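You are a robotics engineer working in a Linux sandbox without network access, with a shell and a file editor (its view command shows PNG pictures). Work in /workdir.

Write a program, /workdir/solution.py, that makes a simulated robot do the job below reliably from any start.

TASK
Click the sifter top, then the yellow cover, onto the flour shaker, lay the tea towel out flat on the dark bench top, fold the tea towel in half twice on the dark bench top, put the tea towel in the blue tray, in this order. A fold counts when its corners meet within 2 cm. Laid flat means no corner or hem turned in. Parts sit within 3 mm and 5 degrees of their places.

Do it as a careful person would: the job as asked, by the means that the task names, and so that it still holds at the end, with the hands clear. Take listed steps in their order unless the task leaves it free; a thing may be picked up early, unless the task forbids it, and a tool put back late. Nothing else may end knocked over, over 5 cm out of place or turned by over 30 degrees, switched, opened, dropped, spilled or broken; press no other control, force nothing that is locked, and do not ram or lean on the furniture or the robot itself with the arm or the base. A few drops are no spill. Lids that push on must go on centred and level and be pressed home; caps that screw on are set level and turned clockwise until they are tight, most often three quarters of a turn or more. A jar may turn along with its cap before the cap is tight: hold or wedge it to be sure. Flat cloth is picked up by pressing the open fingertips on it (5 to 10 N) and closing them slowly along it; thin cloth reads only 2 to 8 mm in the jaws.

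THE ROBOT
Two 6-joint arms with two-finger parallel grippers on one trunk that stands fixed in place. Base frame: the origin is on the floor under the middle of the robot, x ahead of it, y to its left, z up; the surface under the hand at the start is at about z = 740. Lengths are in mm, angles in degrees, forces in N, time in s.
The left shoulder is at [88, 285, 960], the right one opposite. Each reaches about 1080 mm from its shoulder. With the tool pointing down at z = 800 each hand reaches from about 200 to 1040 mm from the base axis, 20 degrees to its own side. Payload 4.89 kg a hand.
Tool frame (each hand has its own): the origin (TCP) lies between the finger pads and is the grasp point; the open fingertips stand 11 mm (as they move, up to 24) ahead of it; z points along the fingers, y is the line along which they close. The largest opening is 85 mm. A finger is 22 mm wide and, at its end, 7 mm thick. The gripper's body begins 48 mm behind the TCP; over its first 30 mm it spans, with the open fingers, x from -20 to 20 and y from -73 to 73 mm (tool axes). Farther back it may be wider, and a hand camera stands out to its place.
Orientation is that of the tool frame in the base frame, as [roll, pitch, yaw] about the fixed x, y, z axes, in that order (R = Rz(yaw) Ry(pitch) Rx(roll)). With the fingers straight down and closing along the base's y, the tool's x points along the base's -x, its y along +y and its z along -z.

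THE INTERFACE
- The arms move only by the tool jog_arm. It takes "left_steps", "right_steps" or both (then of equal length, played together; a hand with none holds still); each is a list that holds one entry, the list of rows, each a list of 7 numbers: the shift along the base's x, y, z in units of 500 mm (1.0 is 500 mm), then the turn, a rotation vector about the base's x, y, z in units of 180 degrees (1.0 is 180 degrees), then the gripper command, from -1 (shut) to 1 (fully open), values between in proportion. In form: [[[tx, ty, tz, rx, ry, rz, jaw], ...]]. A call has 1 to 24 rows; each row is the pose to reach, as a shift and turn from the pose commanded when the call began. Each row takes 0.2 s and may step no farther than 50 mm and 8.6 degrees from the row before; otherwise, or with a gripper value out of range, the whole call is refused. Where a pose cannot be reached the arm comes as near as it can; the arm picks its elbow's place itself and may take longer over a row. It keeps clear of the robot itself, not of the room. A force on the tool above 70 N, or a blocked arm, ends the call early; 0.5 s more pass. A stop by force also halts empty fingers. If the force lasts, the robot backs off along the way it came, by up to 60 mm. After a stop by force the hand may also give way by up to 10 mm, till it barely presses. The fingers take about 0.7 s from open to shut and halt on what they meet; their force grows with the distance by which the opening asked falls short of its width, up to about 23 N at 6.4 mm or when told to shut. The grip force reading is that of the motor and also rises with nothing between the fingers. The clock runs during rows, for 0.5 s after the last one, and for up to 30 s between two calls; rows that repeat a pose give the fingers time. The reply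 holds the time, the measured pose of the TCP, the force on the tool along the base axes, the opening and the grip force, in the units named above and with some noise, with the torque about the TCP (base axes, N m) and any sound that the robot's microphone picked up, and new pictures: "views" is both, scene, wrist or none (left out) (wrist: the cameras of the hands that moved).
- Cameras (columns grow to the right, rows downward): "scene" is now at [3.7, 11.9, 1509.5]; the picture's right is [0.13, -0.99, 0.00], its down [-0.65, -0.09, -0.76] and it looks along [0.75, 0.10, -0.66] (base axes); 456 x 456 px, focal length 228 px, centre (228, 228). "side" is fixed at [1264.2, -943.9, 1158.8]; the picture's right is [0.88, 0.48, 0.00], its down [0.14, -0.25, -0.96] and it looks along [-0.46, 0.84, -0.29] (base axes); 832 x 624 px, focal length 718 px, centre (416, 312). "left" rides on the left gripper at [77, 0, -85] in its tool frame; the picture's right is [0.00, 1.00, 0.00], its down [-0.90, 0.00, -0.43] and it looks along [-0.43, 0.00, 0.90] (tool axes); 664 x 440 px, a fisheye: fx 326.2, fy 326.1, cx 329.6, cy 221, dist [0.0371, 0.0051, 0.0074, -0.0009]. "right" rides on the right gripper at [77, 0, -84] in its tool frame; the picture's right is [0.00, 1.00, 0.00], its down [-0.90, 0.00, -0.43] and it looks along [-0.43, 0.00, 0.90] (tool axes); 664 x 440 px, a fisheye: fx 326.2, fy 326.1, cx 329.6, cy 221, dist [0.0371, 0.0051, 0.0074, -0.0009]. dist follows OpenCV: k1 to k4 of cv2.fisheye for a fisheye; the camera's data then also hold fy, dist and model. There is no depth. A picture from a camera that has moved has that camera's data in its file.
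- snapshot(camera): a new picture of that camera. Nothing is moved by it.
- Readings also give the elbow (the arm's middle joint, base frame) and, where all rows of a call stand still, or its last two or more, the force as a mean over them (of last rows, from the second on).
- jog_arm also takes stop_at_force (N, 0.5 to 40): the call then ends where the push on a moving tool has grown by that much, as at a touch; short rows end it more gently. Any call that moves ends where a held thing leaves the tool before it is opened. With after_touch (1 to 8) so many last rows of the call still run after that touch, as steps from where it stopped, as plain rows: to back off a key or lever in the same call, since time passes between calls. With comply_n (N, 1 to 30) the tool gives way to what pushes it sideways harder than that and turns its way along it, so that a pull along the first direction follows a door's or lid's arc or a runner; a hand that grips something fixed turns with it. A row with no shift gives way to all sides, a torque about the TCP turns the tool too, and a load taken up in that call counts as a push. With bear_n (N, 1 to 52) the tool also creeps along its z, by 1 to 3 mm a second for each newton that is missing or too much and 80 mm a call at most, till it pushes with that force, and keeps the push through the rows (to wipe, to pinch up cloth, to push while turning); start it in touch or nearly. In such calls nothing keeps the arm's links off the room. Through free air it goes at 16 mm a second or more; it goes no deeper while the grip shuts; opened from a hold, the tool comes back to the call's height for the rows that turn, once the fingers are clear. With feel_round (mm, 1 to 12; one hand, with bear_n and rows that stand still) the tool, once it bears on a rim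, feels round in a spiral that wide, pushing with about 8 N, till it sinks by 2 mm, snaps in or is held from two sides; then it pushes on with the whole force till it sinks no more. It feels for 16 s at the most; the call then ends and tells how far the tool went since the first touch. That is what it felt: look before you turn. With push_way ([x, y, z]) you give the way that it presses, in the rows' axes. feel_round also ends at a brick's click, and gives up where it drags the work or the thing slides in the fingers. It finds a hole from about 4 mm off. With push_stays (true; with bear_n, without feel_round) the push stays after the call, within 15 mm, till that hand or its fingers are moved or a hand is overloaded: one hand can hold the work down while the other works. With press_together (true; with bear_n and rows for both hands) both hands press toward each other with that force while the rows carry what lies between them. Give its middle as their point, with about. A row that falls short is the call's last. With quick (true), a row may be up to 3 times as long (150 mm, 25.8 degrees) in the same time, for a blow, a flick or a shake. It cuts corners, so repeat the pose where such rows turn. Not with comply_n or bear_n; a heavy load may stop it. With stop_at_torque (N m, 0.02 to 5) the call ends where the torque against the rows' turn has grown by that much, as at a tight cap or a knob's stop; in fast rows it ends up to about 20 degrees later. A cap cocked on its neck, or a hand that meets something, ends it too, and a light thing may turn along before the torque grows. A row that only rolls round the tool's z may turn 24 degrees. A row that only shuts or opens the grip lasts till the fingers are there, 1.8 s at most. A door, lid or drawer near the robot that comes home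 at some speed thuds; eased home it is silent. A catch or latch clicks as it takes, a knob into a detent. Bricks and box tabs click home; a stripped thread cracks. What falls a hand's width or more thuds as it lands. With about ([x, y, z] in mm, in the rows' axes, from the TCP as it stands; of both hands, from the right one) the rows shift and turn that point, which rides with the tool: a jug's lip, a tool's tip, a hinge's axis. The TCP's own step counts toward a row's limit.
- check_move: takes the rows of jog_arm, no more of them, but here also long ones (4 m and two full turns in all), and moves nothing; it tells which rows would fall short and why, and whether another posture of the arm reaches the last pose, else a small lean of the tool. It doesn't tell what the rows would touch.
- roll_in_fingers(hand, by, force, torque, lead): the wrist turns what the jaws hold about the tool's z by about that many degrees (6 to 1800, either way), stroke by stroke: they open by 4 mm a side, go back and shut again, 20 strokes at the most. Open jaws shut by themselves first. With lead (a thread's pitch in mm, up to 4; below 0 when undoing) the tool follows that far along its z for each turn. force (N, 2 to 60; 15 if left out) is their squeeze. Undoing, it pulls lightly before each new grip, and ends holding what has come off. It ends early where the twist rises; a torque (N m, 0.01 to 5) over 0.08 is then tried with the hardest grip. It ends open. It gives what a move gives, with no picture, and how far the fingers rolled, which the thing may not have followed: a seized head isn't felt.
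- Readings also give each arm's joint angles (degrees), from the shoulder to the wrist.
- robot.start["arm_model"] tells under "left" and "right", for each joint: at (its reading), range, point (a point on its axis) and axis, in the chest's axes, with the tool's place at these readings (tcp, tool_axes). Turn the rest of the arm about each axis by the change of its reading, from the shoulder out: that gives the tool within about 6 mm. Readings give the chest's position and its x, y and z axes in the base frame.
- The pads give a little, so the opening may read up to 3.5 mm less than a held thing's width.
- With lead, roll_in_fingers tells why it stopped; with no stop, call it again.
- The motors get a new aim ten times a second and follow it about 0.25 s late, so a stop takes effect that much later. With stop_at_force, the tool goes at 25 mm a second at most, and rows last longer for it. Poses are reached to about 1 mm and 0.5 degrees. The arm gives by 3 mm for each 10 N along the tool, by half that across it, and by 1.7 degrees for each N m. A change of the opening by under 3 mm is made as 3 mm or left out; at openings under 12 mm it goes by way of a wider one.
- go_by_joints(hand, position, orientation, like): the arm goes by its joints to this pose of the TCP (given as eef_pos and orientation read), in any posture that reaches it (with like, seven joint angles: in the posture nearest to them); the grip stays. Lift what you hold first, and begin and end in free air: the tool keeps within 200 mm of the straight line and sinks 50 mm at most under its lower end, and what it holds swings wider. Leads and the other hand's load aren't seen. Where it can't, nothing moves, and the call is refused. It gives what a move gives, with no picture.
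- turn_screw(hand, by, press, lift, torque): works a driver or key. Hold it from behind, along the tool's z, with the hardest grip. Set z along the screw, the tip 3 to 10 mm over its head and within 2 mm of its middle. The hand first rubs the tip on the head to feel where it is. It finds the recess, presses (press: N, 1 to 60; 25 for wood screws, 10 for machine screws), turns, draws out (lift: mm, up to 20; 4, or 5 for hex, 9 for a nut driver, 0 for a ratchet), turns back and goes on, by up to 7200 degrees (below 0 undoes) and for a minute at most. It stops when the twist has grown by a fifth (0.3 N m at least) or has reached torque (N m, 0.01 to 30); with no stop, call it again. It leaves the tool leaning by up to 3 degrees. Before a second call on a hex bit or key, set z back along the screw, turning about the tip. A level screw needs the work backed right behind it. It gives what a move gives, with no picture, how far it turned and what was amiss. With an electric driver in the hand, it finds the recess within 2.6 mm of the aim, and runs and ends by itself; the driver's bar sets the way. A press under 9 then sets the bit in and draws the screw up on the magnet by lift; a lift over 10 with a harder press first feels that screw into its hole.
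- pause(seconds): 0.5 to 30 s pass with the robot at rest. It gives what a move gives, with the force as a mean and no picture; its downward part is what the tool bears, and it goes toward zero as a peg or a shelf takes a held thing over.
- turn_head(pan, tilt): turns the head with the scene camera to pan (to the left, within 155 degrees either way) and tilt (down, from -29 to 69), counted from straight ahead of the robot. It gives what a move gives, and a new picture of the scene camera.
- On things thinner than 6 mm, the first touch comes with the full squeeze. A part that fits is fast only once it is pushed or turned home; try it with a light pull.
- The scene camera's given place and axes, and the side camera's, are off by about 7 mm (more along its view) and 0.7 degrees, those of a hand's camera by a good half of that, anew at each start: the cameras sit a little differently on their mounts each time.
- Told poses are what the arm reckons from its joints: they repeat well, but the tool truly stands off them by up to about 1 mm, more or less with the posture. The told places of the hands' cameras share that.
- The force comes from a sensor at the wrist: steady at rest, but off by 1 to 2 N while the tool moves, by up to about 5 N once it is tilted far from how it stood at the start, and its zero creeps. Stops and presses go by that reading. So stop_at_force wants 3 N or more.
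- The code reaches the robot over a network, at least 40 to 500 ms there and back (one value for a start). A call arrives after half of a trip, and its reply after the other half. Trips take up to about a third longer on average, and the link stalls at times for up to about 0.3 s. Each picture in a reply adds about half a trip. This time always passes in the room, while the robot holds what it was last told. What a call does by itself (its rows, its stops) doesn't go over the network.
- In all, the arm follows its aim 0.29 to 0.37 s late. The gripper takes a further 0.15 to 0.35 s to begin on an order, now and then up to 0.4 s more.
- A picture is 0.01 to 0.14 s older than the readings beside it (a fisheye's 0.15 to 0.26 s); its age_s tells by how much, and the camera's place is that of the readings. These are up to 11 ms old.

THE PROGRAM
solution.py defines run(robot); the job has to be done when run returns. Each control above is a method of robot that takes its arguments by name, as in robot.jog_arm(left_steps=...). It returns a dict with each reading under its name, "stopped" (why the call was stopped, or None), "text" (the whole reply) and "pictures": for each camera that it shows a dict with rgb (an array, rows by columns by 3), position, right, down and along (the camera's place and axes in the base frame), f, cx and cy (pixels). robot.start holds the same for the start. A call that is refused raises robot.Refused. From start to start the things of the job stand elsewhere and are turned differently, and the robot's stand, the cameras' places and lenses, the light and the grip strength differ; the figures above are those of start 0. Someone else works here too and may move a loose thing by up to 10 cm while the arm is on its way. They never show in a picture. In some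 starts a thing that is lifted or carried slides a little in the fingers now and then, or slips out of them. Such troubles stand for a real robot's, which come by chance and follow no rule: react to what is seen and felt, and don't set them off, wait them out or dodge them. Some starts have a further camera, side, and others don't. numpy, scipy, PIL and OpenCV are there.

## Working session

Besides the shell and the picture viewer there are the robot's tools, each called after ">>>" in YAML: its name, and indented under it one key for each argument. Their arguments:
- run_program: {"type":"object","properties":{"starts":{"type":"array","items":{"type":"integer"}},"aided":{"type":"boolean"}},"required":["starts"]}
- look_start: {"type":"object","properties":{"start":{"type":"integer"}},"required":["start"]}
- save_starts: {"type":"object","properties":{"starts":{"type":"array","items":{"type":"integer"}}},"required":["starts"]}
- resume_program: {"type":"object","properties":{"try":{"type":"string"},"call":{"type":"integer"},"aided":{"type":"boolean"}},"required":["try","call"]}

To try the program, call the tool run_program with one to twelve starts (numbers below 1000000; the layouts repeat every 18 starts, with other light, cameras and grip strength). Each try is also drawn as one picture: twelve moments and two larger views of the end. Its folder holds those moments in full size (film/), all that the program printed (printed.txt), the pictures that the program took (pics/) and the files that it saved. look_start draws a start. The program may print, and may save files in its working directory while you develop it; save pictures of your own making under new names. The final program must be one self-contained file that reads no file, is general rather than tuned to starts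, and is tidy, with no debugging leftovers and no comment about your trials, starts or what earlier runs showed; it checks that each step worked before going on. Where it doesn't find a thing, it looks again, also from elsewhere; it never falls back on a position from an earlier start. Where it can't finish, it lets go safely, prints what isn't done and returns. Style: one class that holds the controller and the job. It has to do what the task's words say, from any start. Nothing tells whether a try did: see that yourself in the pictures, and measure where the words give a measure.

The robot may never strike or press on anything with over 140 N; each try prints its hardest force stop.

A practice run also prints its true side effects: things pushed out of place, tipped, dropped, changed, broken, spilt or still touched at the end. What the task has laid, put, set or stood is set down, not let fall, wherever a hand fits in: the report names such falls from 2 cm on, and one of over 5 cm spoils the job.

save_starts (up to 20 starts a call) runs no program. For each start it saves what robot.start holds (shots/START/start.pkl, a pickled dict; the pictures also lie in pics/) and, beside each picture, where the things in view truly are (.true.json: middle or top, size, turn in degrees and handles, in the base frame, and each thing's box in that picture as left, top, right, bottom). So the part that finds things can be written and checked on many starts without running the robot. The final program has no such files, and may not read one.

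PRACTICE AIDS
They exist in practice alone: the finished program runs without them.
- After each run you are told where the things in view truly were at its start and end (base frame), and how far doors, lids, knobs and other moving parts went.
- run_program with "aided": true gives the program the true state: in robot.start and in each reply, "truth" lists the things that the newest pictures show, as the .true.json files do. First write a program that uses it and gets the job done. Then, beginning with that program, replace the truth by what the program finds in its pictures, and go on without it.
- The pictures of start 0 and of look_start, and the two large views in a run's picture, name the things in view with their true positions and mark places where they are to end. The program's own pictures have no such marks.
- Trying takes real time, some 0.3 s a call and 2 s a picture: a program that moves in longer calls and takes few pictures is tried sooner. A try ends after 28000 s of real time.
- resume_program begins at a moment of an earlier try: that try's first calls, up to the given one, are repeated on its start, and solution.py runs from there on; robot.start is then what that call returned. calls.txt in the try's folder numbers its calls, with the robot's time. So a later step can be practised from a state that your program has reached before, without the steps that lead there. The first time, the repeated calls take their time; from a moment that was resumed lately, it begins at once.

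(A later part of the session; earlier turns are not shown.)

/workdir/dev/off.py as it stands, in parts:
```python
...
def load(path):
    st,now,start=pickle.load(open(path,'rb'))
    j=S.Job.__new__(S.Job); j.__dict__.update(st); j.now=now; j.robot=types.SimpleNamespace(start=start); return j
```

```bash
cd /workdir/dev; cat p2_vision.py p3_lids.py p5_job.py
```

```text
    # ---------------------------------------------------------------- seeing

    def picture(self, hand):
        """A picture of the hand's camera, corrected for its mount, with a mask of what the fingers leave clear."""
        picture = remounted(self.robot.snapshot(camera=hand)["pictures"][hand], self.mount_error[hand])
        clear = clear_of_fingers(picture, *self.pose(hand), self.opening(hand), hand in self.held)
        return dict(picture, hand=hand, clear=clear)

    def against_wood(self, picture, box, height=0.0, step=1.0):
        """Plan view in log ratios to the bench's own colour, as red, green, blue and where it is in view."""
        colours, seen = plan_view(picture, (600, 1100, -380, 680), step=6.0)
        colours = colours[seen]
        warmth, redness = colours[:, 0] - colours[:, 2], colours[:, 0] - colours[:, 1]
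        brown = colours[(warmth > 0.02) & (warmth < 0.5) & (redness > 0.04) & (redness < 0.35)]
        if len(brown) < 50:
            raise RuntimeError("the bench is not in view")
        wood = np.median(brown[brown[:, 1] <= np.percentile(brown[:, 1], 70)], axis=0)
        colours, seen = plan_view(picture, box, height, step)
        return (*np.moveaxis(colours - wood, -1, 0), seen)

    def grain_matches(self, first, second, size=56, slack=20):
        """Pixels in two pictures that show the same patches of wood grain."""
        middle = (first["position"] + second["position"]) / 2
        box = (600, 980, middle[1] - 300, middle[1] + 300)
        grain, usable = [], True
        for picture in (first, second):
            red, green, blue, seen = self.against_wood(picture, box)
            usable = usable & seen & (np.abs(green) < 0.45) & (np.abs(red - blue) < 0.22)
            colours = np.dstack([red, green, blue])
            grain.append(cv2.GaussianBlur(colours, (0, 0), 1.5) - cv2.GaussianBlur(colours, (0, 0), 6))
        pairs = []
        for i, j in itertools.product(*(range(slack, n - size - slack, size // 2) for n in usable.shape)):
            if not usable[i - 4:i + size + 4, j - 4:j + size + 4].all():
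                continue
            fit = cv2.matchTemplate(grain[1][i - slack:i + size + slack, j - slack:j + size + slack],
                                    grain[0][i:i + size, j:j + size], cv2.TM_CCOEFF_NORMED)
            u, v = np.unravel_index(fit.argmax(), fit.shape)
            if fit[u, v] > 0.5 and 0 < min(u, v) and max(u, v) < 2 * slack:
                fine = [(a - c) / (2 * (a - 2 * b + c)) for a, b, c in (fit[u - 1:u + 2, v], fit[u, v - 1:v + 2])]
                point = at((box[0] + i + size / 2, box[2] + j + size / 2), 0)
                pairs.append((point, point + [u + fine[0] - slack, v + fine[1] - slack, 0]))
        pairs = np.reshape(pairs, (-1, 2, 3))
        return to_pixels(first, pairs[:, 0]), to_pixels(second, pairs[:, 1])

    def calibrate(self, pictures):
        """Find how the hand cameras sit on their mounts, so that the wood grain agrees between the pictures."""
        links = [(a, b, *self.grain_matches(a, b)) for a, b in itertools.combinations(pictures, 2)]

        def misfit(errors):
            error = dict(zip(HANDS, errors.reshape(2, 6)))
            gaps = [to_plane(remounted(a, error[a["hand"]]), in_a, BENCH_Z)
                    - to_plane(remounted(b, error[b["hand"]]), in_b, BENCH_Z) for a, b, in_a, in_b in links if len(in_a)]
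            return np.concatenate([gap[:, :2].ravel() for gap in gaps] + [0.05 * errors])

        errors = least_squares(misfit, np.zeros(12), loss="soft_l1").x
        errors = least_squares(misfit, errors, loss="cauchy", f_scale=0.7).x
        self.mount_error = dict(zip(HANDS, errors.reshape(2, 6)))
        return [remounted(picture, self.mount_error[picture["hand"]]) for picture in pictures]

    def find_bench(self, picture):
        """The front edge and the left end are where the brown of the wood ends."""
        box = (540, 900, 150, 900)
        red, _, blue, seen = self.against_wood(picture, box)
        warmth = np.where(seen, np.clip(red - blue, -0.3, 0.1), np.nan)

        def steepest_rise(profile):
            rise = np.nan_to_num(np.convolve(profile, np.r_[np.ones(6), -np.ones(6)], "valid"))
            return int(rise.argmax()) + 5.5

        self.front = box[0] + steepest_rise(np.ma.masked_invalid(warmth[:140, :400]).mean(1).filled(np.nan))
        self.left_end = box[3] - 1 - steepest_rise(np.ma.masked_invalid(warmth[80:, :400:-1]).mean(0).filled(np.nan))

    def find_tray(self, picture):
        """Note the corners of the tray's rim if the whole of it is in view."""
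        box = (self.front - 40, self.front + 520, picture["position"][1] - 380, picture["position"][1] + 380)
        red, _, blue, seen = self.against_wood(picture, box, TRAY_HEIGHT, 2.0)
        on_bench = np.arange(len(red))[:, None] * 2.0 > 40
        mask = cv2.morphologyEx((seen & on_bench & (blue - red > 0.45)).astype(np.uint8), cv2.MORPH_OPEN, disc(2))
        for outline in outlines(mask)[:1]:
            rectangle = cv2.minAreaRect(outline * 2.0)
            if 215 < min(rectangle[1]) < 260 and 280 < max(rectangle[1]) < 325:
                self.tray = cv2.boxPoints(rectangle).astype(float) + [box[0], box[2]]
                return True
        return False

    def height_of(self, name):
        return SEATED_TOP[self.lids_on[-1]] if name == "shaker" and self.lids_on else PARTS[name]["height"]

    def face_of(self, name):
        """The part whose top face shows from above."""
        return self.lids_on[-1] if name == "shaker" and self.lids_on else name

    def spot_part(self, name, pictures):
        """Rough place of a part: a disc of its colour on which the pictures agree at its height."""
        step, face = 2.0, self.face_of(name)
        box = (self.front, self.front + 500, self.tray[:, 1].max(), self.left_end)
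        x, y = np.meshgrid(np.arange(box[0], box[1], step), np.arange(box[2], box[3], step), indexing="ij")
        total, views, darkest = 0.0, 0, np.inf
        for picture in pictures:
            red, green, blue, seen = self.against_wood(picture, box, self.height_of(name), step)
            if face == "cover":
                alike = (green > 0.35) & (green - blue > 0.1) & (red - green < 0.1)
            else:
                alike = ((blue - red > 0.21) | (green > 0.55)) & (blue - red < 0.54) & (red - green < -0.08)
            in_view = disc_mean(seen, 20 / step) > 0.9
            share = (disc_mean(alike, 26 / step) - 2 * (disc_mean(alike, 60 / step) - 0.42).clip(0)
                     - 10 * disc_mean(red - green > 0.25, 22 / step) - 0.15 * (y > self.left_end - 70))
            total, views = total + in_view * share, views + in_view
            darkest = np.minimum(darkest, np.where(in_view, disc_mean(green, 14 / step), np.inf))
        score = total / np.maximum(views, 1) - 0.1 * (views < len(pictures))
        score[(darkest > 0.12) == (face == "shaker")] -= 0.3
        for other, place in self.places.items():
            if other != name:
                score[np.hypot(x - place[0], y - place[1]) < 45] = 0
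        best = cv2.GaussianBlur(score.astype(np.float32), (0, 0), 2).argmax()
        return at((x.flat[best], y.flat[best]), 0) if score.flat[best] > 0.6 else None

    def fit_rim(self, picture, face, near, height, slack=12.0):
        """Exact middle of a part's top face close to a place, or None if its edge does not show there."""
        angles = np.radians(np.arange(0, 360, 5))
        ring = np.c_[np.cos(angles), np.sin(angles), np.zeros_like(angles)]
        grey = np.log(picture["rgb"][..., :2].mean(-1, dtype=np.float32) + 5)
        centre = at(near, height)
        for span, step in ((slack, 1.0), (1.2, 0.2)):
            ticks = np.arange(-span, span + step / 2, step)
            centres = centre + np.array([(dx, dy, 0) for dx in ticks for dy in ticks])
            contrast = 0
            for radius, weight in PARTS[face]["edge"]:
                pixels = to_pixels(picture, centres[:, None] + radius * ring).astype(np.float32)
                contrast = contrast + weight * cv2.remap(grey, pixels[..., 0], pixels[..., 1], cv2.INTER_CUBIC)
            best = np.tanh(contrast / (0.5 if face == "cover" else 0.2)).mean(1).argmax()
            centre, support = centres[best], (contrast[best] > 0.015).mean()
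        return at(centre, 0) if support > 0.72 else None

    def find_towel(self, picture, height=1.0):
        """Outline of the bright patch on the bench that has the most red checks, or None."""
        step = 1.5
        box = (self.front + 2, self.front + 600, self.tray[:, 1].min() - 60, self.left_end - 8)
        red, green, blue, seen = self.against_wood(picture, box, height, step)
        bright = np.maximum(red, 0.8 * blue) + 0.4 * (red - green).clip(0)
        bare = (seen & (cv2.dilate(np.uint8(bright > 0.55), disc(4)) == 0)).astype(np.float32)
        sheen = cv2.blur(bright * bare, (31, 31)) / np.maximum(cv2.blur(bare, (31, 31)), 0.01)
        cloth = seen & (bright > 0.33 + 0.6 * sheen.clip(0, 0.35)) & (blue - red < 0.5)
        cloth = cv2.morphologyEx(cloth.astype(np.uint8), cv2.MORPH_CLOSE, disc(3))
        count, patches = cv2.connectedComponents(cv2.morphologyEx(cloth, cv2.MORPH_OPEN, disc(1)))
        checks = np.bincount(patches[(red - green > 0.3) & (patches > 0)], minlength=count)
        if checks.max() < 30:
            return None
        return outlines(patches == checks.argmax())[0].astype(float) * step + [box[0], box[2]]

    # ---------------------------------------------------------------- the bench and the shaker

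    def right_rest(self):
        """Pose from which the right hand sees the tray and is out of the left hand's way."""
        y = -260.0 if self.tray is None else self.tray[:, 1].mean() - 120
        return at((745, y), 350), fingers_down(15), OPEN

    def survey(self):
        """Calibrate the hand cameras and find the bench, the tray and the three parts."""
        pictures, self.mount_error = [], {hand: np.zeros(6) for hand in HANDS}
        self.move({LEFT: (at((720, 430), 370), fingers_down(), OPEN),
                   RIGHT: (at((730, -40), 270), fingers_down(75), OPEN)}, rest=1)
        pictures += [self.picture(hand) for hand in HANDS]
        self.move({LEFT: (at((780, 330), 260), fingers_down(-80)), RIGHT: self.right_rest()}, rest=1)
        pictures += [self.picture(hand) for hand in HANDS]
        self.move({LEFT: (at((780, 290), 380), fingers_down())}, rest=1)
        pictures = self.calibrate(pictures + [self.picture(LEFT)])
        self.find_bench(pictures[0])
        if not self.find_tray(pictures[3]):
            self.search_tray()
        for name in ("cover", "shaker", "sifter"):
            self.note_place(name, self.spot_part(name, pictures[0::4]))
        return True

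    def search_tray(self):
        position, rotation, jaw = self.right_rest()
        for shift in ((0, 0, 0), (40, 90, 20), (-50, 60, 50), (40, -90, 20), (-50, -60, 50), (80, 0, 30)):
            goal = position + shift
            self.travel({RIGHT: (goal, self.leaning_to_reach(RIGHT, goal, 15), jaw)}, 150)
            if self.find_tray(self.picture(RIGHT)):
                return
        raise RuntimeError("the tray is not to be seen")

    def note_place(self, name, place):
        if place is None:
            self.places.pop(name, None)
        else:
            self.places[name] = place

    def search_parts(self, attempt):
        """Look over the bench afresh, from other places each time."""
        x = (740, 800, 700)[attempt % 3]
        pictures = []
        for y in (self.left_end - 250, self.left_end - (430, 400, 600)[attempt % 3]):
            self.travel({LEFT: (at((x, y), 340), self.leaning_to_reach(LEFT, at((x, y), 340), 0))}, 180)
            pictures.append(self.picture(LEFT))
        loose = [name for name in ("cover", "shaker", "sifter") if name not in self.lids_on and name != self.carried()]
        self.places = {}
        for name in loose:
            self.note_place(name, self.spot_part(name, pictures))

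    def carried(self):
        return self.in_hand if LEFT in self.held else None

    def locate(self, name, yaw=0.0):
        """Exact place of a part, seen from close above it."""
        for attempt in range(4):
            if name in self.places:
                over = at(self.places[name] + 45 * heading(yaw), self.height_of(name) / 4 + 150)
                self.travel({LEFT: (over, self.leaning_to_reach(LEFT, over, yaw))}, 155)
                picture = self.picture(LEFT)
                place = self.fit_rim(picture, self.face_of(name), self.places[name], self.height_of(name), 15.0)
                if place is not None:
                    self.places[name] = place
                    return place
            self.search_parts(attempt)
        raise RuntimeError(f"the {name} is not to be seen")

    def choose_grip(self, stations, opening, ignore):
        """Yaw and lean of the left hand that suit all the TCP stations: in reach and clear of the other parts."""
        best, least = None, np.inf
        for lean in (0, 8, -8, 16, -16, 22, -22, 28, -28):
            for yaw in range(-120, 121, 15):
                rotation = fingers_down(yaw, lean)
                gap = min(self.clearance(station, rotation, opening, ignore) for station in stations)
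                cost = abs(lean) + 0.03 * abs(yaw) + 3 * max(0, 18 - gap)
                if cost < least and all(self.reaches(LEFT, station + lift * UP, rotation)
                                        for station in stations for lift in (0, 70)):
                    best, least = (yaw, lean), cost
        if best is None:
            raise RuntimeError("no grip is in reach")
        return best

    def take_part(self, name, tip_height, goal):
        """Grip a part in a way that suits its goal too; gives the TCP's offset from its foot, and the hand's yaw."""
        width = 2 * PARTS["sifter" if name == "shaker" else name]["radius"]
        wide = width + 18
        for _ in range(4):
            place = self.locate(name)
            yaw, lean = self.choose_grip([foot + (tip_height + tip_reach(width)) * UP for foot in (place, goal)],
                                         wide, (name,))
            rotation = fingers_down(yaw, lean)
            offset = (tip_height + 11 * np.sin(np.radians(abs(lean)))) * UP - rotation.apply([0, 0, tip_reach(width)])
            self.travel({LEFT: (place + offset + 75 * UP, rotation, wide)}, 155)
            place = self.fit_rim(self.picture(LEFT), self.face_of(name), place, self.height_of(name), 6.0)
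            if place is None:
                continue
            self.places[name] = place
            if not self.move({LEFT: [(place + offset + 45 * UP,), (place + offset,)]}, step=15, rest=1, stop_at_force=8):
                continue
            self.set_jaws({LEFT: [0]})
            if abs(self.opening(LEFT) - width + 1.5) < 3.5:
                self.held[LEFT], self.in_hand = width - 8, name
                self.taken_from = self.places.pop(name), self.pose(LEFT)[0] - place
                return self.pose(LEFT)[0] - place, yaw
            self.let_go({LEFT: wide})
        raise RuntimeError(f"the {name} could not be gripped")

    def set_down(self, foot, offset):
        """Lower the part in the left hand until the bench bears it, and leave it there."""
        self.move({LEFT: (foot + offset - 12 * UP,)}, step=6, stop_at_force=4)
        self.places[self.in_hand] = foot
        self.let_go({LEFT: 78})
        self.move({LEFT: (self.aim[LEFT][0] + 50 * UP,)})

    def press(self, force, **options):
        self.move({LEFT: (None,)}, rest=2, bear_n=force, push_way=[0, 0, -1], **options)

    def seat_lid(self, name, offset, yaw):
        """Push the lid in the hand onto the shaker; True if it has snapped on or sits deep enough to let go."""
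        rotation, seat, snaps = self.aim[LEFT][1], SEATED_TOP[name] - PARTS[name]["height"], self.snaps
        for _ in range(3):
            self.move({LEFT: (at(self.aim[LEFT][0], max(self.aim[LEFT][0][2] - BENCH_Z, 155)),)})
            foot = self.locate("shaker", yaw) + offset
            self.move({LEFT: (foot + (self.height_of("shaker") + 25) * UP, rotation)}, step=30, rest=1)
            if self.move({LEFT: (foot + (seat - 6) * UP,)}, step=5, stop_at_force=5):
                continue
            self.press(17)
            if self.snaps == snaps and self.pose(LEFT)[0][2] > foot[2] + seat + 3:
                self.press(17, feel_round=6)
            return self.snaps > snaps or self.pose(LEFT)[0][2] < foot[2] + seat + 3
        return False

    def press_home(self, name, force):
        """Press on the middle of the lid with shut fingertips."""
        rotation = self.aim[LEFT][1]
        top = at(self.places["shaker"], SEATED_TOP[name] + 3) - rotation.apply([0, 0, REACH_OF_TIPS])
        self.move({LEFT: (top + 30 * UP,)})
        self.set_jaws({LEFT: [0]})
        self.move({LEFT: (top - 10 * UP,)}, step=5, stop_at_force=5)
        self.press(force)
        self.move({LEFT: (top + 35 * UP, rotation)})

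    def click_on(self, name):
        """Carry a lid to the shaker and press it on until it is heard to snap."""
        if "shaker" not in self.places:
            self.locate("shaker")
        offset, yaw = self.take_part(name, 3.0, self.places["shaker"] + (SEATED_TOP[name] - PARTS[name]["height"]) * UP)
        snaps = self.snaps
        if not self.seat_lid(name, offset, yaw):
            raise RuntimeError(f"the {name} did not go onto the shaker")
        self.let_go({LEFT: 78})
        for force in (30, 45):
            self.press_home(name, force)
            if self.snaps > snaps:
                self.lids_on.append(name)
                return True
        raise RuntimeError(f"the {name} did not snap on")

    def shift_shaker(self, goal):
        """Move the capped shaker just clear of the bench, round the left of the towel, without turning it."""
        offset, _ = self.take_part("shaker", 76.0, goal)
        start = self.pose(LEFT)[0] - offset
        bend = at(min(start, goal, key=lambda foot: foot[1]), 0) + [0, min(120, abs(goal[1] - start[1])), 0]
        self.move({LEFT: [(foot + offset + 6 * UP,) for foot in (start, bend, goal)]}, step=30, rest=1)
        self.set_down(goal, offset)

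    def clear_bench(self):
        """Stand the shaker aside if it is where the towel needs room."""
        place = self.locate("shaker")
        if place[0] < 830 or place[1] < self.towel_side() + 570:
            if self.shaker_home is None:
                self.shaker_home = place
            self.shift_shaker(at((self.front + 350, self.left_end - 125), 0))
        return True

    def return_shaker(self):
        if self.shaker_home is not None and np.linalg.norm(self.locate("shaker") - self.shaker_home) > 15:
            self.shift_shaker(self.shaker_home)
            return False
        return True

    # ---------------------------------------------------------------- the job

    def let_part_go(self):
        """Set down on the bench a part that is still held, and take the left hand up."""
        if LEFT in self.held:
            foot, offset = self.taken_from
            self.travel({LEFT: (foot + offset + 20 * UP, self.aim[LEFT][1])}, 155)
            self.set_down(foot, offset)
        self.let_go({LEFT: 78})
        self.move({LEFT: (at(self.aim[LEFT][0], max(155, self.aim[LEFT][0][2] - BENCH_Z)),)})

    def persist(self, step, recover, tries):
        """Run a step until it gives True, getting the hands free after each mishap."""
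        for _ in range(tries):
            try:
                if step():
                    return True
            except (RuntimeError, self.robot.Refused) as trouble:
                print("Trying again:", trouble)
                self.note(str(trouble))
                try:
                    recover()
                except (RuntimeError, self.robot.Refused) as trouble:
                    print("While letting go:", trouble)
        return False

    def work(self):
        stages = [("survey the bench", self.survey, self.let_part_go, 3),
                  ("click the sifter top on", lambda: self.click_on("sifter"), self.let_part_go, 5),
                  ("click the cover on", lambda: self.click_on("cover"), self.let_part_go, 5),
                  ("make room for the towel", self.clear_bench, self.let_part_go, 4),
                  ("lay out, fold and put away the towel", self.work_on_towel, self.hands_off, 45),
                  ("stand the shaker back", self.return_shaker, self.let_part_go, 3)]
        for index, (_, step, recover, tries) in enumerate(stages):
            if not self.persist(step, recover, tries):
                print("Not done:", "; ".join(stage[0] for stage in stages[index:]))
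                return
            self.checkpoint("stage%d" % index)
        self.move({LEFT: (at(self.aim[LEFT][0], 200),)})
        print("Done.")
```

```bash
cd /workdir/dev; cat devwrap.py r2.py r4.py r5.py r7.py mk.sh; cat nn.py; cat sh.py; cat view.sh; cat pv.py; nproc; free -g
```

```text
import pickle, time, traceback, sys
np.set_printoptions(precision=1, suppress=True, linewidth=200)
T0 = time.time()
STARTS = {552:0,527:1,537:2,553:3,331:4,575:5,529:6,523:7,307:8,522:9,633:10,534:11,639:12,618:13,334:14,492:15,461:16,623:17}
class Spy:
    def __init__(s, robot):
        s.robot = robot; s.start = robot.start; s.Refused = robot.Refused; s.n = 0; s.truth = {}; s.t = robot.start.get("t", 0)
        s.note(robot.start); s.log = open("log.txt", "w"); s.notes = open("notes.txt", "w")
    def note(s, r):
        for x in r.get("truth") or []: s.truth[x["name"]] = x
    def __getattr__(s, name):
        f = getattr(s.robot, name)
        def call(**kw):
            r = f(**kw); s.n += 1; s.note(r); s.t = r.get("t", s.t)
            fr = [x.name for x in traceback.extract_stack()[:-1] if x.filename.endswith("solution.py") and x.name not in ("run", "play", "move", "call", "work")]
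            if name != "snapshot":
                extra = [l for l in r["text"].split("\n") if not l.startswith(("left_", "right_", "t:", "chest", "head", "left joints", "right joints", "stops so", "hardest"))]
                print(s.n, "t=%.1f" % s.t, ">".join(fr[-3:]), {k: v for k, v in kw.items() if "steps" not in k}, *[f"| {h[0]} {r[h+'_eef_pos']} F{r[h+'_wrist_force']} w{r[h+'_gripper_width']} g{r[h+'_grasp_force']}" for h in HANDS if h + "_steps" in kw], extra or "", file=s.log, flush=True)
            else: print(s.n, "snapshot", kw, ">".join(fr[-3:]), file=s.log, flush=True)
            return r
        return call
class Dev(Job):
    def picture(s, hand):
        p = super().picture(hand)
        who = [x.name for x in traceback.extract_stack()[:-1]][-1]
        tag = "%03d_%s_%s" % (s.robot.n, hand[0], who)
        pickle.dump(dict(pic=p, truth=dict(s.robot.truth), state=s.state(), pose=s.pose(hand)), open(tag + ".pkl", "wb"))
        s.last_tag = tag
        return p
    def state(s): return {k: v for k, v in s.__dict__.items() if k not in ("robot", "now")}
    def checkpoint(s, name):
        print("CHECKPOINT", name, "call", s.robot.n, "t=%.0f" % s.robot.t, "real %.0f" % (time.time() - T0), file=s.robot.notes, flush=True)
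        pickle.dump((s.state(), s.now, {k: v for k, v in s.robot.start.items() if k != "pictures"}), open("cp_%s.pkl" % name, "wb"))
    def restore(s, path):
        st, now, start = pickle.load(open(path, "rb")); s.__dict__.update(st); s.now = now; s.robot.start = start
def make(robot):
    spy = Spy(robot)
    if "arm_model" not in spy.start: spy.start = dict(spy.start, arm_model=None)
    j = Dev(spy); j.cams = tuple(c for c in ("side",) if c in (robot.start.get("pictures") or {"side": 0})); j.var = STARTS.get(int(robot.start["left_eef_pos"][0]), -1)
    return j
LIMIT = [1e9]; VERBOSE = [False]
def _note(s, tag, *vals):
    t = s.robot.truth.get("tea towel")
    txt = ""
    if t and tag in ("look", "tray", "laid", "bared", "trail"):
        c = np.array(t["own_corners"])
        txt = "| open %.2f top %d" % (t["lies_open"], t["top_z"] - 740)
        if t["lies_open"] > 0.66: txt += " sides %s" % np.linalg.norm(c - np.roll(c, -1, 0), axis=1).astype(int)
        elif tag in ("look", "tray"): txt += " gaps %s" % sorted(int(np.linalg.norm(a - b)) for a, b in itertools.combinations(c, 2))
    if tag in ("look", "tray"): vals = [v for v in vals if np.ndim(v) < 2]
    print("%s #%d t%.0f" % (tag, s.robot.n, s.robot.t), *[str(np.round(v).astype(int).tolist()).replace(" ", "") if not isinstance(v, str) else v for v in vals], txt, file=s.robot.notes, flush=True)
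    if tag == "look" and s.robot.t > LIMIT[0] and vals[0] == "None": raise TimeoutError("limit")
Dev.note = _note
def _shot(s, tag, cam="side"):
    if cam not in s.cams: return
    r = s.robot.snapshot(camera=cam)
    t = s.robot.truth.get("tea towel")
    if t and VERBOSE[0]: print("  ", tag, np.array(t["own_corners"]).astype(int).tolist(), file=s.robot.notes, flush=True)
    cv2.imwrite("s%03d_%s.jpg" % (s.robot.n, tag), r["pictures"][cam]["rgb"][:, :, ::-1])
Dev.shot = _shot
Dev.cams = ("side",)
def resume(j, robot, path, held=()):
    now = robot.start
    j.restore(path); j.now = now
    j.aim = {h: j.pose(h) for h in HANDS}
    j.jaw = {h: (0 if h in held else j.opening(h)) for h in HANDS}
    j.held = {h: 0.6 for h in held}
def resume_at(j, robot, run, tag):
    import glob
    resume(j, robot, "/workdir/runs/%s/cp_%s.pkl" % (run, "lids" if run < "030" else "stage3"))
    st = pickle.load(open(glob.glob("/workdir/runs/%s/%s*.pkl" % (run, tag))[0], "rb"))["state"]
    j.__dict__.update({k: v for k, v in st.items() if k not in ("aim", "jaw", "held")})
def look(j, h=1.0):
    picture, outline = j.look_at_towel(h); corners, misfit = quadrangle(outline)
    j.note("look", str(times_folded(corners, misfit)), side_lengths(corners), misfit, np.linalg.norm(corners[:, None] - outline, axis=2).min(1))
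    j.pic, j.outline = picture, outline
    return corners
def run(robot):
    j = make(robot)
    LIMIT[0] = 540
    try:
        j.work()
        j.checkpoint("end")
    except TimeoutError: pass
    except Exception:
        print(traceback.format_exc()[-400:], file=j.robot.notes, flush=True)
def look(j, h=3.5):
    picture, outline = j.look_at_towel(h); corners, misfit = quadrangle(outline)
    j.note("look", str(times_folded(corners, misfit)), side_lengths(corners), misfit); return corners
def fold2(self, corners):
        near, far = corners[[0, 3]].mean(0), corners[1:3].mean(0)
        middle, yaw, span = (near + far) / 2, bearing(far - near), np.linalg.norm(far - near) - 24
        goals = {}
        for hand, side in SIDE.items():
            rotation = fingers_down(yaw, -side * SPLAY)
            goals[hand] = (at(middle, 12) + side * span / 2 * heading(yaw) - rotation.apply([0, 0, tip_reach(48)]), rotation, 48)
        self.pinch(goals)
        span = np.linalg.norm((self.tips(LEFT) - self.tips(RIGHT))[:2])
        stages = [(110, yaw)] + [(235, turn) for turn in np.linspace(yaw, 90, 9)]
        self.move({hand: [self.tips_at(hand, at(middle, height) + side * span / 2 * heading(turn), turn, splay=-side * SPLAY)
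                          for height, turn in stages] for hand, side in SIDE.items()}, step=25)
        sides = {hand: self.towel_side() + 120 + side * span / 2 for hand, side in SIDE.items()}
        self.lay_away(sides, 205, self.front + 240, lean=15)
        self.checkpoint("held")
        return sides
def run(robot):
    j = make(robot)
    try:
        resume(j, robot, "/workdir/runs/017_start0/cp_f1.pkl")
        sides = fold2(j, look(j))
        poses = dict(j.aim)
        j.let_go({h: 36 for h in HANDS})
        j.shot("open")
        j.move({h: (j.aim[h][0] + 70 * UP,) for h in HANDS}, step=20, rest=3)
        j.shot("up"); j.picture(RIGHT)
        look(j, 6)
        j.shot("clear")
        j.checkpoint("f2")
        j.travel({h: (p + [4, 0, 45], r, 48) for h, (p, r) in poses.items()}, 110)
        j.move({h: (p + [4, 0, -2],) for h, (p, r) in poses.items()}, step=20, rest=1)
        j.shot("around"); j.picture(RIGHT)
        j.set_jaws({h: [0] for h in HANDS})
        j.note("pinch", *[(j.opening(h) * 10, j.now[h + "_grasp_force"]) for h in HANDS])
        j.held = {h: 0.6 for h in HANDS}
        j.lead(sides, [(j.front + 215, 90, 0), (j.front + 130, 245, 0)], step=25)
        x, y = j.tray.mean(0); mid = np.mean(list(sides.values()))
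        sides = {h: v - mid + y for h, v in sides.items()}
        j.lay_away(sides, 205, x + 85, floor=5.0)
        j.release(HANDS, -25)
        j.move({LEFT: j.left_rest(), RIGHT: j.right_rest()}, rest=1)
        corners, misfit = quadrangle(j.find_towel(j.picture(RIGHT), 10.0))
        j.note("tray", corners, side_lengths(corners), misfit)
    except Exception:
        print(traceback.format_exc()[-400:], file=j.robot.notes, flush=True)
def look(j, h=3.5):
    picture, outline = j.look_at_towel(h); corners, misfit = quadrangle(outline)
    j.note("look", str(times_folded(corners, misfit)), side_lengths(corners), misfit); return corners
def run(robot):
    j = make(robot); VERBOSE[0] = True
    try:
        resume(j, robot, "/workdir/runs/023_start0/cp_f2.pkl")
        j.put_in_tray(look(j, 10))
    except Exception:
        print(traceback.format_exc()[-400:], file=j.robot.notes, flush=True)
def run(robot):
    j = make(robot); VERBOSE[0] = True
    try:
        resume_at(j, robot, "017_start7", "184")
        c = look(j)
        j.turn_round(c)
        c = look(j)
    except Exception:
        print(traceback.format_exc()[-400:], file=j.robot.notes, flush=True)
#!/bin/bash
cd /workdir/dev; cat "$@" > /workdir/solution.py; python3 -m py_compile /workdir/solution.py && echo ok
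import sys,glob,re
run=sys.argv[1]
for d in sorted(glob.glob(f'/workdir/runs/{run}_*'),key=lambda d:int(d.split('start')[1])):
    out=[]
    for l in open(d+'/notes.txt').read().splitlines():
        if l.startswith('CHECKPOINT'):
            w=l.split()
            if w[1]=='end': out.append('END '+w[4]+' r'+w[6])
            continue
        m=re.match(r'(.*?) #(\d+) t(\d+) ?(.*)',l)
        if not m: out.append(l.strip()[:90]); continue
        tag,n,t,rest=m.groups(); op=re.search(r'open ([\d.]+)',rest); val=rest.split('|')[0].strip()
        if tag=='pinch': continue
        if tag=='trail': out.append(f'T#{n}:{val}')
        elif tag=='laid': out.append(f'laid#{n}:{val}')
        elif tag=='stretch':
            if int(val.split()[0])>8: out.append('str'+val.replace(' ',',').replace('False','-').replace('True','taut'))
        elif tag=='turned': out.append(f'TURN#{n}:{val}')
        elif tag=='slack': out.append('slack')
        elif tag=='hem': out.append('hem'+val.replace(' ',','))
        elif tag in('look','tray'):
            full=op and (float(op.group(1))>0.9 or not val.startswith('None') or (out and out[-1].startswith(('L0','L1'))))
            k='L'+val.split()[0].replace('None','') if tag=='look' else 'TRAY'
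            out.append(f'{k}#{n}'+(f'({op.group(1)[1:] if op.group(1)<"1" else "1"}' if op else '(')+(' '+' '.join(val.split()[1 if tag=='look' else 0:])+re.sub(r'.*top (\d+)',r' h\1',rest).replace(', ',',').replace('sides ','').replace('gaps ','g') if full else '')+')')
        else: out.append('!'+tag[:46]+'#'+n)
    print(d.split('start')[1]+':',' '.join(out))
import sys,glob,cv2,numpy as np
cols=int(sys.argv[1]); x0,x1,y0,y1=[int(v) for v in sys.argv[2].split(',')]; sc=float(sys.argv[3])
fs=[f for a in sys.argv[4:] for f in sorted(glob.glob('/workdir/runs/'+a+'*.jpg'))]
ims=[]
for f in fs:
    im=cv2.resize(cv2.imread(f)[y0:y1,x0:x1],None,fx=sc,fy=sc,interpolation=cv2.INTER_AREA); cv2.putText(im,f.split('/')[-2][4:]+' '+f.split('/')[-1][:-4],(3,14),0,0.45,(0,255,255),1); ims.append(im)
while len(ims)%cols: ims.append(ims[0]*0)
cv2.imwrite('/workdir/tmp/b.png',np.vstack([np.hstack(ims[i:i+cols]) for i in range(0,len(ims),cols)]))
#!/bin/bash
# view.sh 'shots glob' box 'pkl glob'...
cd /workdir/dev; python3 sh.py 5 ${CROP:-100,680,60,540} 0.68 "$1"; box=$2; shift; shift; python3 pv.py ${COLS:-2} ${RES:-0.8} $box "$@"; python3 - <<'P'
import cv2,numpy as np
a=cv2.imread('/workdir/tmp/a.png'); b=cv2.imread('/workdir/tmp/b.png'); w=max(a.shape[1],b.shape[1])
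cv2.imwrite('/workdir/tmp/a.png',np.vstack([np.pad(x,((0,0),(0,w-x.shape[1]),(0,0))) for x in (b,a)]))
P
import sys,glob,pickle,cv2,numpy as np
sys.path.insert(0,'/workdir/dev')
from geo import ortho
def tile(f,box,res=1.0,z=742,mark=True):
    d=pickle.load(open(f,'rb')); p=d['pic']
    im=ortho(p,*box,z,res)[:,:,::-1].copy()
    t=d['truth'].get('tea towel')
    if t and mark:
        for k,c in enumerate(t["own_corners"]): cv2.circle(im,(int((box[3]-c[1])/res),int((box[1]-c[0])/res)),2,(0,200,0) if k%2==0 else (255,0,0),-1)
    cv2.putText(im,f.split('/')[-2][4:]+' '+f.split('/')[-1][:-4],(3,14),0,0.45,(0,255,255),1)
    return im
def sheet(ims,cols,out='/workdir/tmp/a.png'):
    while len(ims)%cols: ims.append(ims[0]*0)
    cv2.imwrite(out,np.vstack([np.hstack(ims[i:i+cols]) for i in range(0,len(ims),cols)]))
if __name__=='__main__':
    cols=int(sys.argv[1]); res=float(sys.argv[2]); box=[int(x) for x in sys.argv[3].split(',')]
    fs=[f for a in sys.argv[4:] for f in sorted(glob.glob('/workdir/runs/'+a+'.pkl'))]
    sheet([tile(f,box,res) for f in fs],cols)
2
               total        used        free      shared  buff/cache   available
Mem:               3           0           3           0           0           3
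Swap:              0           0           0
```

```bash
cd /workdir/dev; python3 nn.py 038; python3 sh.py 4 180,640,80,520 0.85 '038_start22/s22[13]_*' '038_start30/s21[68]_*' '038_start35/s25[35]_*' '038_start19/s23[35]_*' '038_start34/s18[13]_*'
```

```text
19: L#59(.19) slack T#71:395 T#85:376 T#99:409 L#115(.55) hem5,-1 str9,-,382 laid#134:437 L#142(.96 [315,417,309,442] 17 h19 [303 432 316 370]) hem4,-1 str23,taut,370 laid#162:443 L#170(.98 [314,420,314,444] 20 h17 [304 437 315 364]) TURN#179:338 str84,-,374 laid#198:438 L0#206(1 [319,434,315,438] 5 h10 [312 426 313 437]) L1#222(.51 [155,439,158,436] 5 h10 g[3,8,429,431,436,438]) L2#240(.27 [218,153,218,167] 8 h17 g[4,9,11,12,20,22]) TRAY#256(.26 [220,156,225,164] 5 h20 g[4,8,9,11,17,18]) END t=562 r1926
21: !the left hand lost its load#19 !the sifter is not to be seen#43 !the sifter is not to be seen#69 !the sifter is not to be seen#95 !the sifter is not to be seen#121 END t=177 r289
22: L#49(.17) T#60:425 T#74:405 T#88:423 slack !the jaws caught no cloth#94 L#99(.36) T#111:479 L#127(.56) hem5,-1 str37,taut,360 laid#147:361 L#150(.73) hem14,1 str32,-,383 L#168(.76) hem2,-1 laid#186:435 L0#194(.98 [315,430,315,437] 4 h8 [312 436 314 433]) L1#210(.51 [155,439,157,434] 5 h13 g[5,5,433,437,438,442]) L#228(.29 [248,153,204,207] 37 h30 g[5,23,91,93,103,105]) T#239:340 T#253:367 T#267:377 slack slack L#293(.47)
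23: L#59(.20) T#70:391 T#84:481 L#100(.56) hem1,-1 laid#118:416 L#126(.89) hem2,1 L#143(.94 [292,439,283,422] 10 h29 [275 414 292 437]) TURN#152:280 str142,taut,344 laid#173:441 L#181(.87) hem3,1 L#198(.89) TURN#207:241 slack str181,taut,242 laid#228:346 L#231(.64) slack T#243:478 L#259(.54)
25: L#59(.20) T#70:392 T#84:371 T#98:491 L#114(.58) hem2,-1 slack laid#133:440 L#141(.99 [315,434,316,434] 11 h12 [302 427 311 429]) hem3,-1 laid#159:435 L#167(1 [315,438,315,433] 11 h11 [301 426 309 429]) hem4,-1 laid#185:438 L#193(.99 [316,435,317,436] 11 h17 [304 429 302 421]) hem3,-1 laid#211:436 L#219(1 [317,436,316,436] 12 h10 [304 429 311 424]) hem2,-1 laid#237:439 L#245(.99 [315,438,315,438] 12 h10 [306 427 310 424]) hem3,-1 laid#263:438 L#271(1 [314,436,317,434] 11 h11 [303 427 310 431])
27: L#59(.18) T#69:400 !the jaws caught no cloth#77 L#82(.34) T#94:441 L#110(.51) hem8,-1 str35,taut,351 laid#130:393 L#133(.67) hem10,1 str26,taut,366 L#152(.87) hem4,-1 laid#170:433 L0#178(.98 [316,434,313,434] 6 h9 [313 434 314 429]) L1#194(.51 [156,435,155,433] 5 h10 g[2,3,433,434,436,437]) slack slack L#222(.26) T#232:414 T#245:364 T#258:411 L#274(.52)
30: L#59(.17) T#70:390 T#84:442 L#100(.34) T#111:484 L#127(.42) hem7,-1 str35,-,382 laid#146:436 L#154(.99 [309,433,315,436] 15 h10 [296 414 312 435]) TURN#163:435 laid#181:434 L0#189(.99 [314,435,315,435] 5 h11 [311 434 310 436]) L1#205(.51 [156,436,158,434] 8 h12 g[3,17,424,426,437,439]) L#223(.27 [212,154,245,188] 25 h33 g[15,25,56,68,71,80]) T#234:320 T#248:380 T#262:332 L#278(.41)
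31: L#59(.18) slack T#71:424 T#85:399 T#99:416 L#115(.28) T#126:446 L#142(.55) hem3,-1 str22,-,365 laid#161:443 L0#169(.98 [312,430,313,433] 6 h11 [301 433 313 427]) L#185(.50 [150,448,156,430] 14 h16 g[22,26,408,423,432,447]) slack T#197:420 slack T#212:354 T#226:391 L#242(.51)
32: L#59(.18) slack slack T#73:363 T#87:375 T#101:379 !the jaws caught no cloth#106 L#111(.33) T#122:412 T#136:461 L#152(.47) T#163:338 T#177:290 T#191:307 L#208(.28)
33: L#59(.19) T#70:417 T#84:447 L#100(.50) T#111:429 T#125:349 T#139:364 L#155(.54) hem10,-1 str14,-,381 laid#174:77 L#177(.55) hem10,-1 slack laid#196:437 L#204(.96 [298,431,319,434] 21 h22 [250 434 289 401]) TURN#213:320 slack str102,-,385 laid#234:437 L#242(.92 [309,388,312,455] 29 h40 [299 389 276 423]) hem3,1 str18,taut,371 L#261(.89)
34: L#49(.19) T#60:423 T#74:459 L#90(.59) hem1,-1 laid#108:392 L#111(.78) hem8,1 L#128(.85) hem1,-1 laid#146:433 L0#154(1 [313,437,316,433] 4 h11 [307 430 317 434]) L1#170(.50 [156,440,156,432] 6 h12 g[4,25,418,422,437,441]) L2#188(.26 [219,157,216,159] 4 h19 g[6,14,14,17,18,19]) TRAY#204(.26 [207,153,217,152] 5 h27 g[6,7,8,8,11,12]) END t=487 r1444
35: L#59(.18) T#70:374 T#84:403 T#98:414 L#114(.56) hem8,-1 str55,taut,324 laid#134:226 L#137(.41) hem6,1 slack L#155(.53) hem7,-1 str32,-,382 laid#174:437 L#182(.78) hem1,1 slack L#200(.91 [288,437,299,429] 18 h30 [260 423 251 434]) hem4,-1 laid#218:437 L0#226(1 [316,436,316,439] 6 h10 [316 438 310 432]) L1#242(.50 [157,438,156,434] 4 h11 g[4,6,434,435,438,439]) L#260(.28 [215,161,246,182] 31 h32 g[9,9,69,71,76,78])
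```

View /workdir/tmp/b.png

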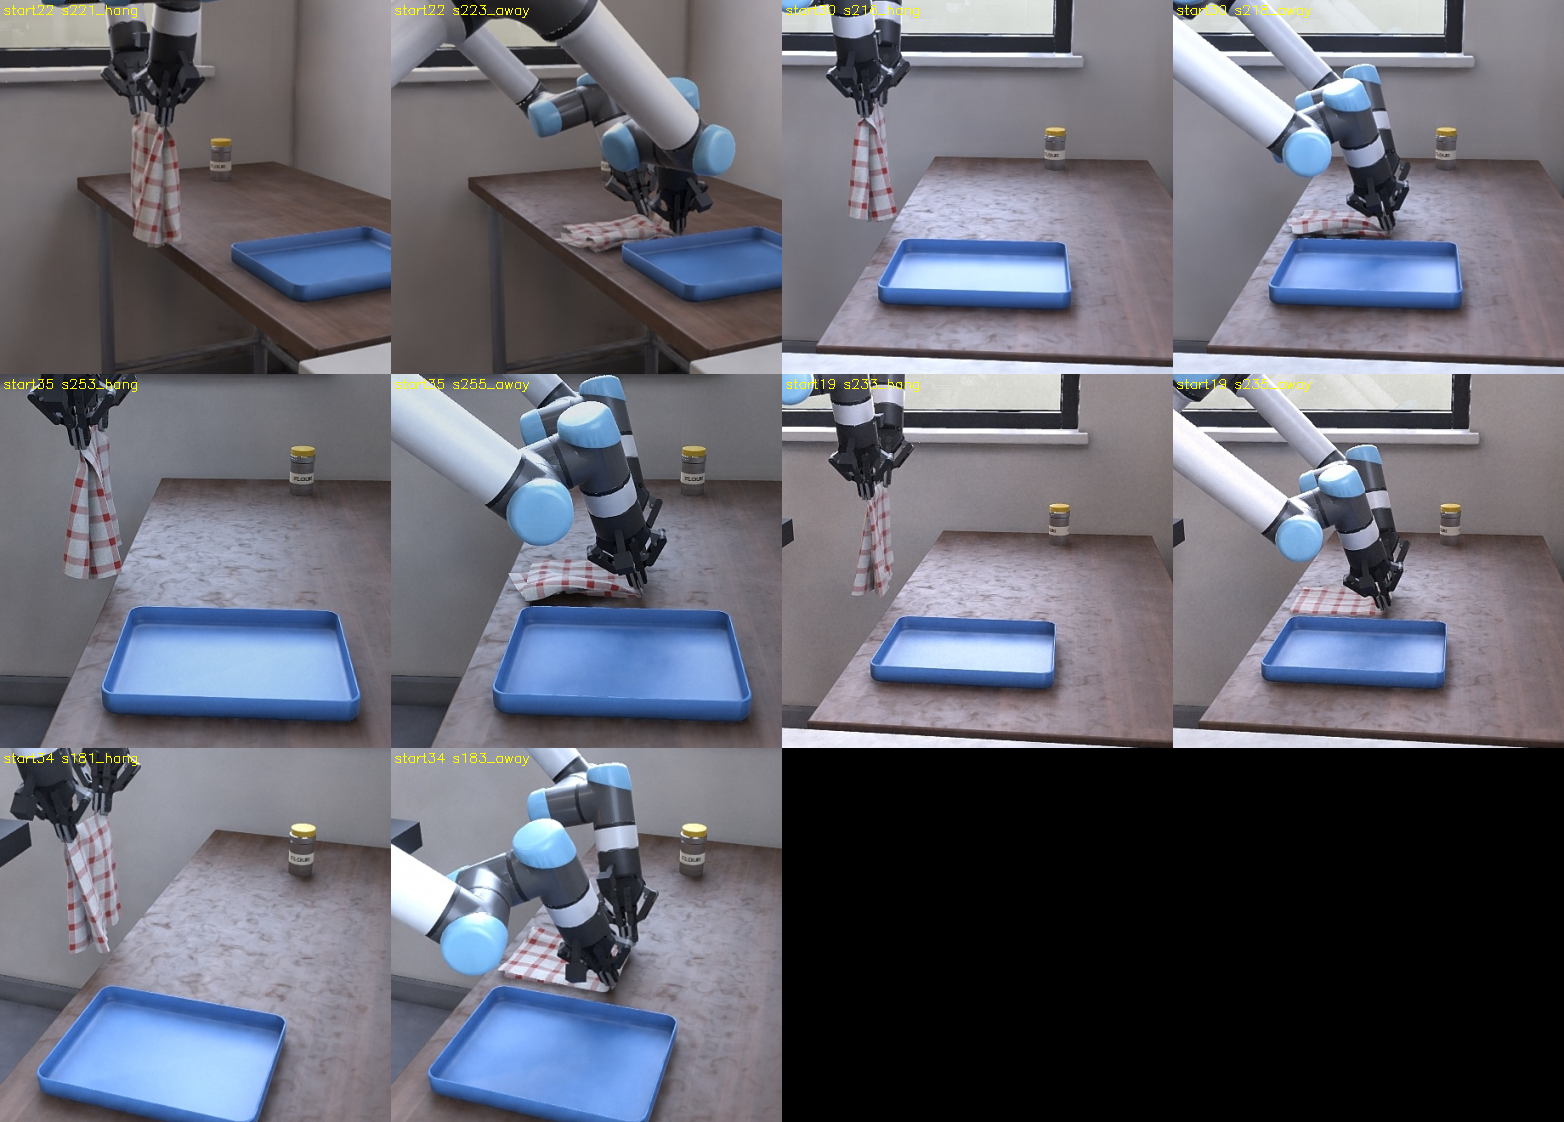

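```bash
cd /workdir/dev; cat > f2stat.py <<'E'
import sys,glob,pickle,re,numpy as np
np.set_printoptions(precision=0,suppress=True,linewidth=220)
for run in sys.argv[1:]:
  for d in sorted(glob.glob(f'/workdir/runs/{run}_*'),key=lambda d:int(d.split('start')[1])):
    L=open(d+'/notes.txt').read().splitlines()
    for i,l in enumerate(L):
        m=re.match(r'look #(\d+) t\d+ 1 ',l)
        if not m: continue
        def C(n):
            t=pickle.load(open(glob.glob(f'{d}/{int(n):03d}_*.pkl')[0],'rb'))['truth']['tea towel']; c=np.array(t['own_corners'],float); c[:,2]-=740; return c
        c=C(m.group(1)); c=c[np.argsort(c[:,1]//250*1000+c[:,2])]
        print(d.split('/')[-1],'F1 (low,top | low,top)',c.round().astype(int).tolist())
        for k in L[i+1:i+9]:
            if k.startswith(('pinch','slack')): print('    ',k)
            m=re.match(r'look #(\d+) ',k)
            if m:
                c=C(m.group(1)); c=c[np.argsort(c[:,2])]; print('     F2',c.round().astype(int).tolist()); break
E
python3 f2stat.py 038 037 036 035; grep -n "fold_again\|pinch_line" ../runs/038_start22/log.txt | cut -c1-260 | head -14
```

```text
038_start19 F1 (low,top | low,top) [[808, -77, 1], [807, -70, 5], [809, 359, 1], [808, 361, 4]]
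     pinch #227 t477 [32,34] [84,16] 
     F2 [[619, 134, 1], [608, 129, 3], [604, 120, 3], [603, 119, 7]]
038_start22 F1 (low,top | low,top) [[807, -57, 1], [807, -53, 5], [807, 380, 6], [807, 385, 8]]
     pinch #215 t459 [32,22] [24,18] 
     F2 [[625, 164, 1], [574, 86, 1], [620, 165, 2], [579, 71, 19]]
038_start27 F1 (low,top | low,top) [[809, -72, 1], [808, -69, 3], [807, 364, 5], [808, 365, 7]]
     slack #199 t406 [44,6] 
     slack #204 t416 [44,5] 
     pinch #209 t426 [44,6] [47,26] 
     F2 [[621, 140, 1], [609, 133, 2], [605, 124, 5], [606, 127, 7]]
038_start30 F1 (low,top | low,top) [[807, -76, 4], [804, -74, 5], [805, 363, 7], [793, 350, 9]]
     pinch #210 t466 [29,39] [24,19] 
     F2 [[578, 79, 2], [605, 129, 4], [619, 134, 6], [588, 60, 15]]
038_start34 F1 (low,top | low,top) [[808, -5, 4], [792, 14, 1], [805, 436, 1], [806, 432, 2]]
     pinch #175 t411 [31,25] [53,17] 
     F2 [[612, 195, 1], [616, 181, 12], [605, 197, 13], [611, 197, 15]]
038_start35 F1 (low,top | low,top) [[810, -74, 2], [804, -73, 4], [808, 365, 5], [809, 361, 6]]
     pinch #247 t521 [27,44] [24,14] 
     F2 [[619, 110, 1], [578, 51, 1], [610, 113, 3], [578, 44, 8]]
212:212 t=447.7 pinch_line>pinch>touch_down {} | l [806.2, 167.6, 771.7] F[-0.3, -0.4, -0.6] w48.5 g0.1 | r [660.0, 164.0, 772.5] F[0.8, 0.1, 0.0] w48.5 g0.1 
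213:213 t=449.2 pinch_line>pinch>touch_down {'bear_n': 7} | l [803.3, 167.6, 765.6] F[0.3, -0.6, 7.3] w49.1 g1.3 | r [664.0, 164.5, 765.1] F[-2.0, -0.9, 6.3] w48.8 g1.7 
214:214 t=457.1 fold_again>pinch_line>pinch {'bear_n': 7} | l [804.2, 167.9, 768.7] F[-0.3, 0.0, 9.3] w7.1 g1.6 | r [664.1, 163.7, 768.4] F[1.7, -1.1, 7.9] w8.0 g5.9 
215:215 t=459.4 fold_again>pinch_line>pinch {} | l [803.8, 168.0, 771.1] F[-0.5, -0.3, -0.2] w2.4 g17.6 | r [663.6, 164.0, 769.7] F[0.5, -0.7, -0.5] w3.2 g22.3 
216:216 t=460.5 fold_again>pinch_line>pinch {} | l [803.3, 167.6, 781.2] F[-0.4, -0.6, -1.1] w2.4 g17.2 | r [663.5, 164.1, 780.0] F[0.2, -0.2, -0.8] w3.2 g21.7 
217:217 t=466.0 persist>work_on_towel>fold_again {} | l [745.9, 234.1, 992.5] F[-0.2, -0.3, -1.5] w2.4 g17.3 | r [718.5, 97.9, 992.0] F[0.0, 0.3, 0.7] w3.2 g21.4 
218:218 t=467.1 persist>work_on_towel>fold_again {} | l [731.9, 235.9, 992.5] F[-0.4, -0.2, -1.3] w2.4 g18.0 | r [732.6, 96.5, 991.8] F[0.0, 0.1, 0.9] w3.2 g21.8 
219:219 t=468.0 fold_again>lay_away>hang {} | l [732.0, 235.8, 992.5] F[-0.4, -0.5, -1.3] w2.4 g17.5 | r [732.5, 96.5, 991.7] F[-0.1, 0.1, 1.0] w3.2 g22.1 
222:222 t=475.8 fold_again>lay_away>lead {} | l [795.3, 139.9, 775.0] F[-1.2, -1.4, 0.4] w2.4 g17.5 | r [795.1, -0.8, 775.6] F[0.6, 0.3, 4.4] w3.6 g21.5 
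223:223 snapshot {'camera': 'side'} fold_again>lay_away>_shot
225:225 t=478.7 work_on_towel>fold_again>release {} | l [795.2, 139.9, 873.2] F[-0.1, 0.4, -1.6] w29.6 g0.0 | r [794.3, -0.9, 873.3] F[0.9, -0.4, 0.7] w30.4 g0.1 
```

```bash
cd /workdir/dev; python3 pv.py 3 0.9 560,900,-130,400 '038_start22/210*' '038_start30/205*' '038_start35/242*' '038_start22/228*' '038_start30/223*' '038_start35/260*' '038_start19/222*' '038_start34/170*' '038_start27/194*' '038_start19/240*' '038_start34/188*' '038_start27/222*'
```

```text
(no output)
```

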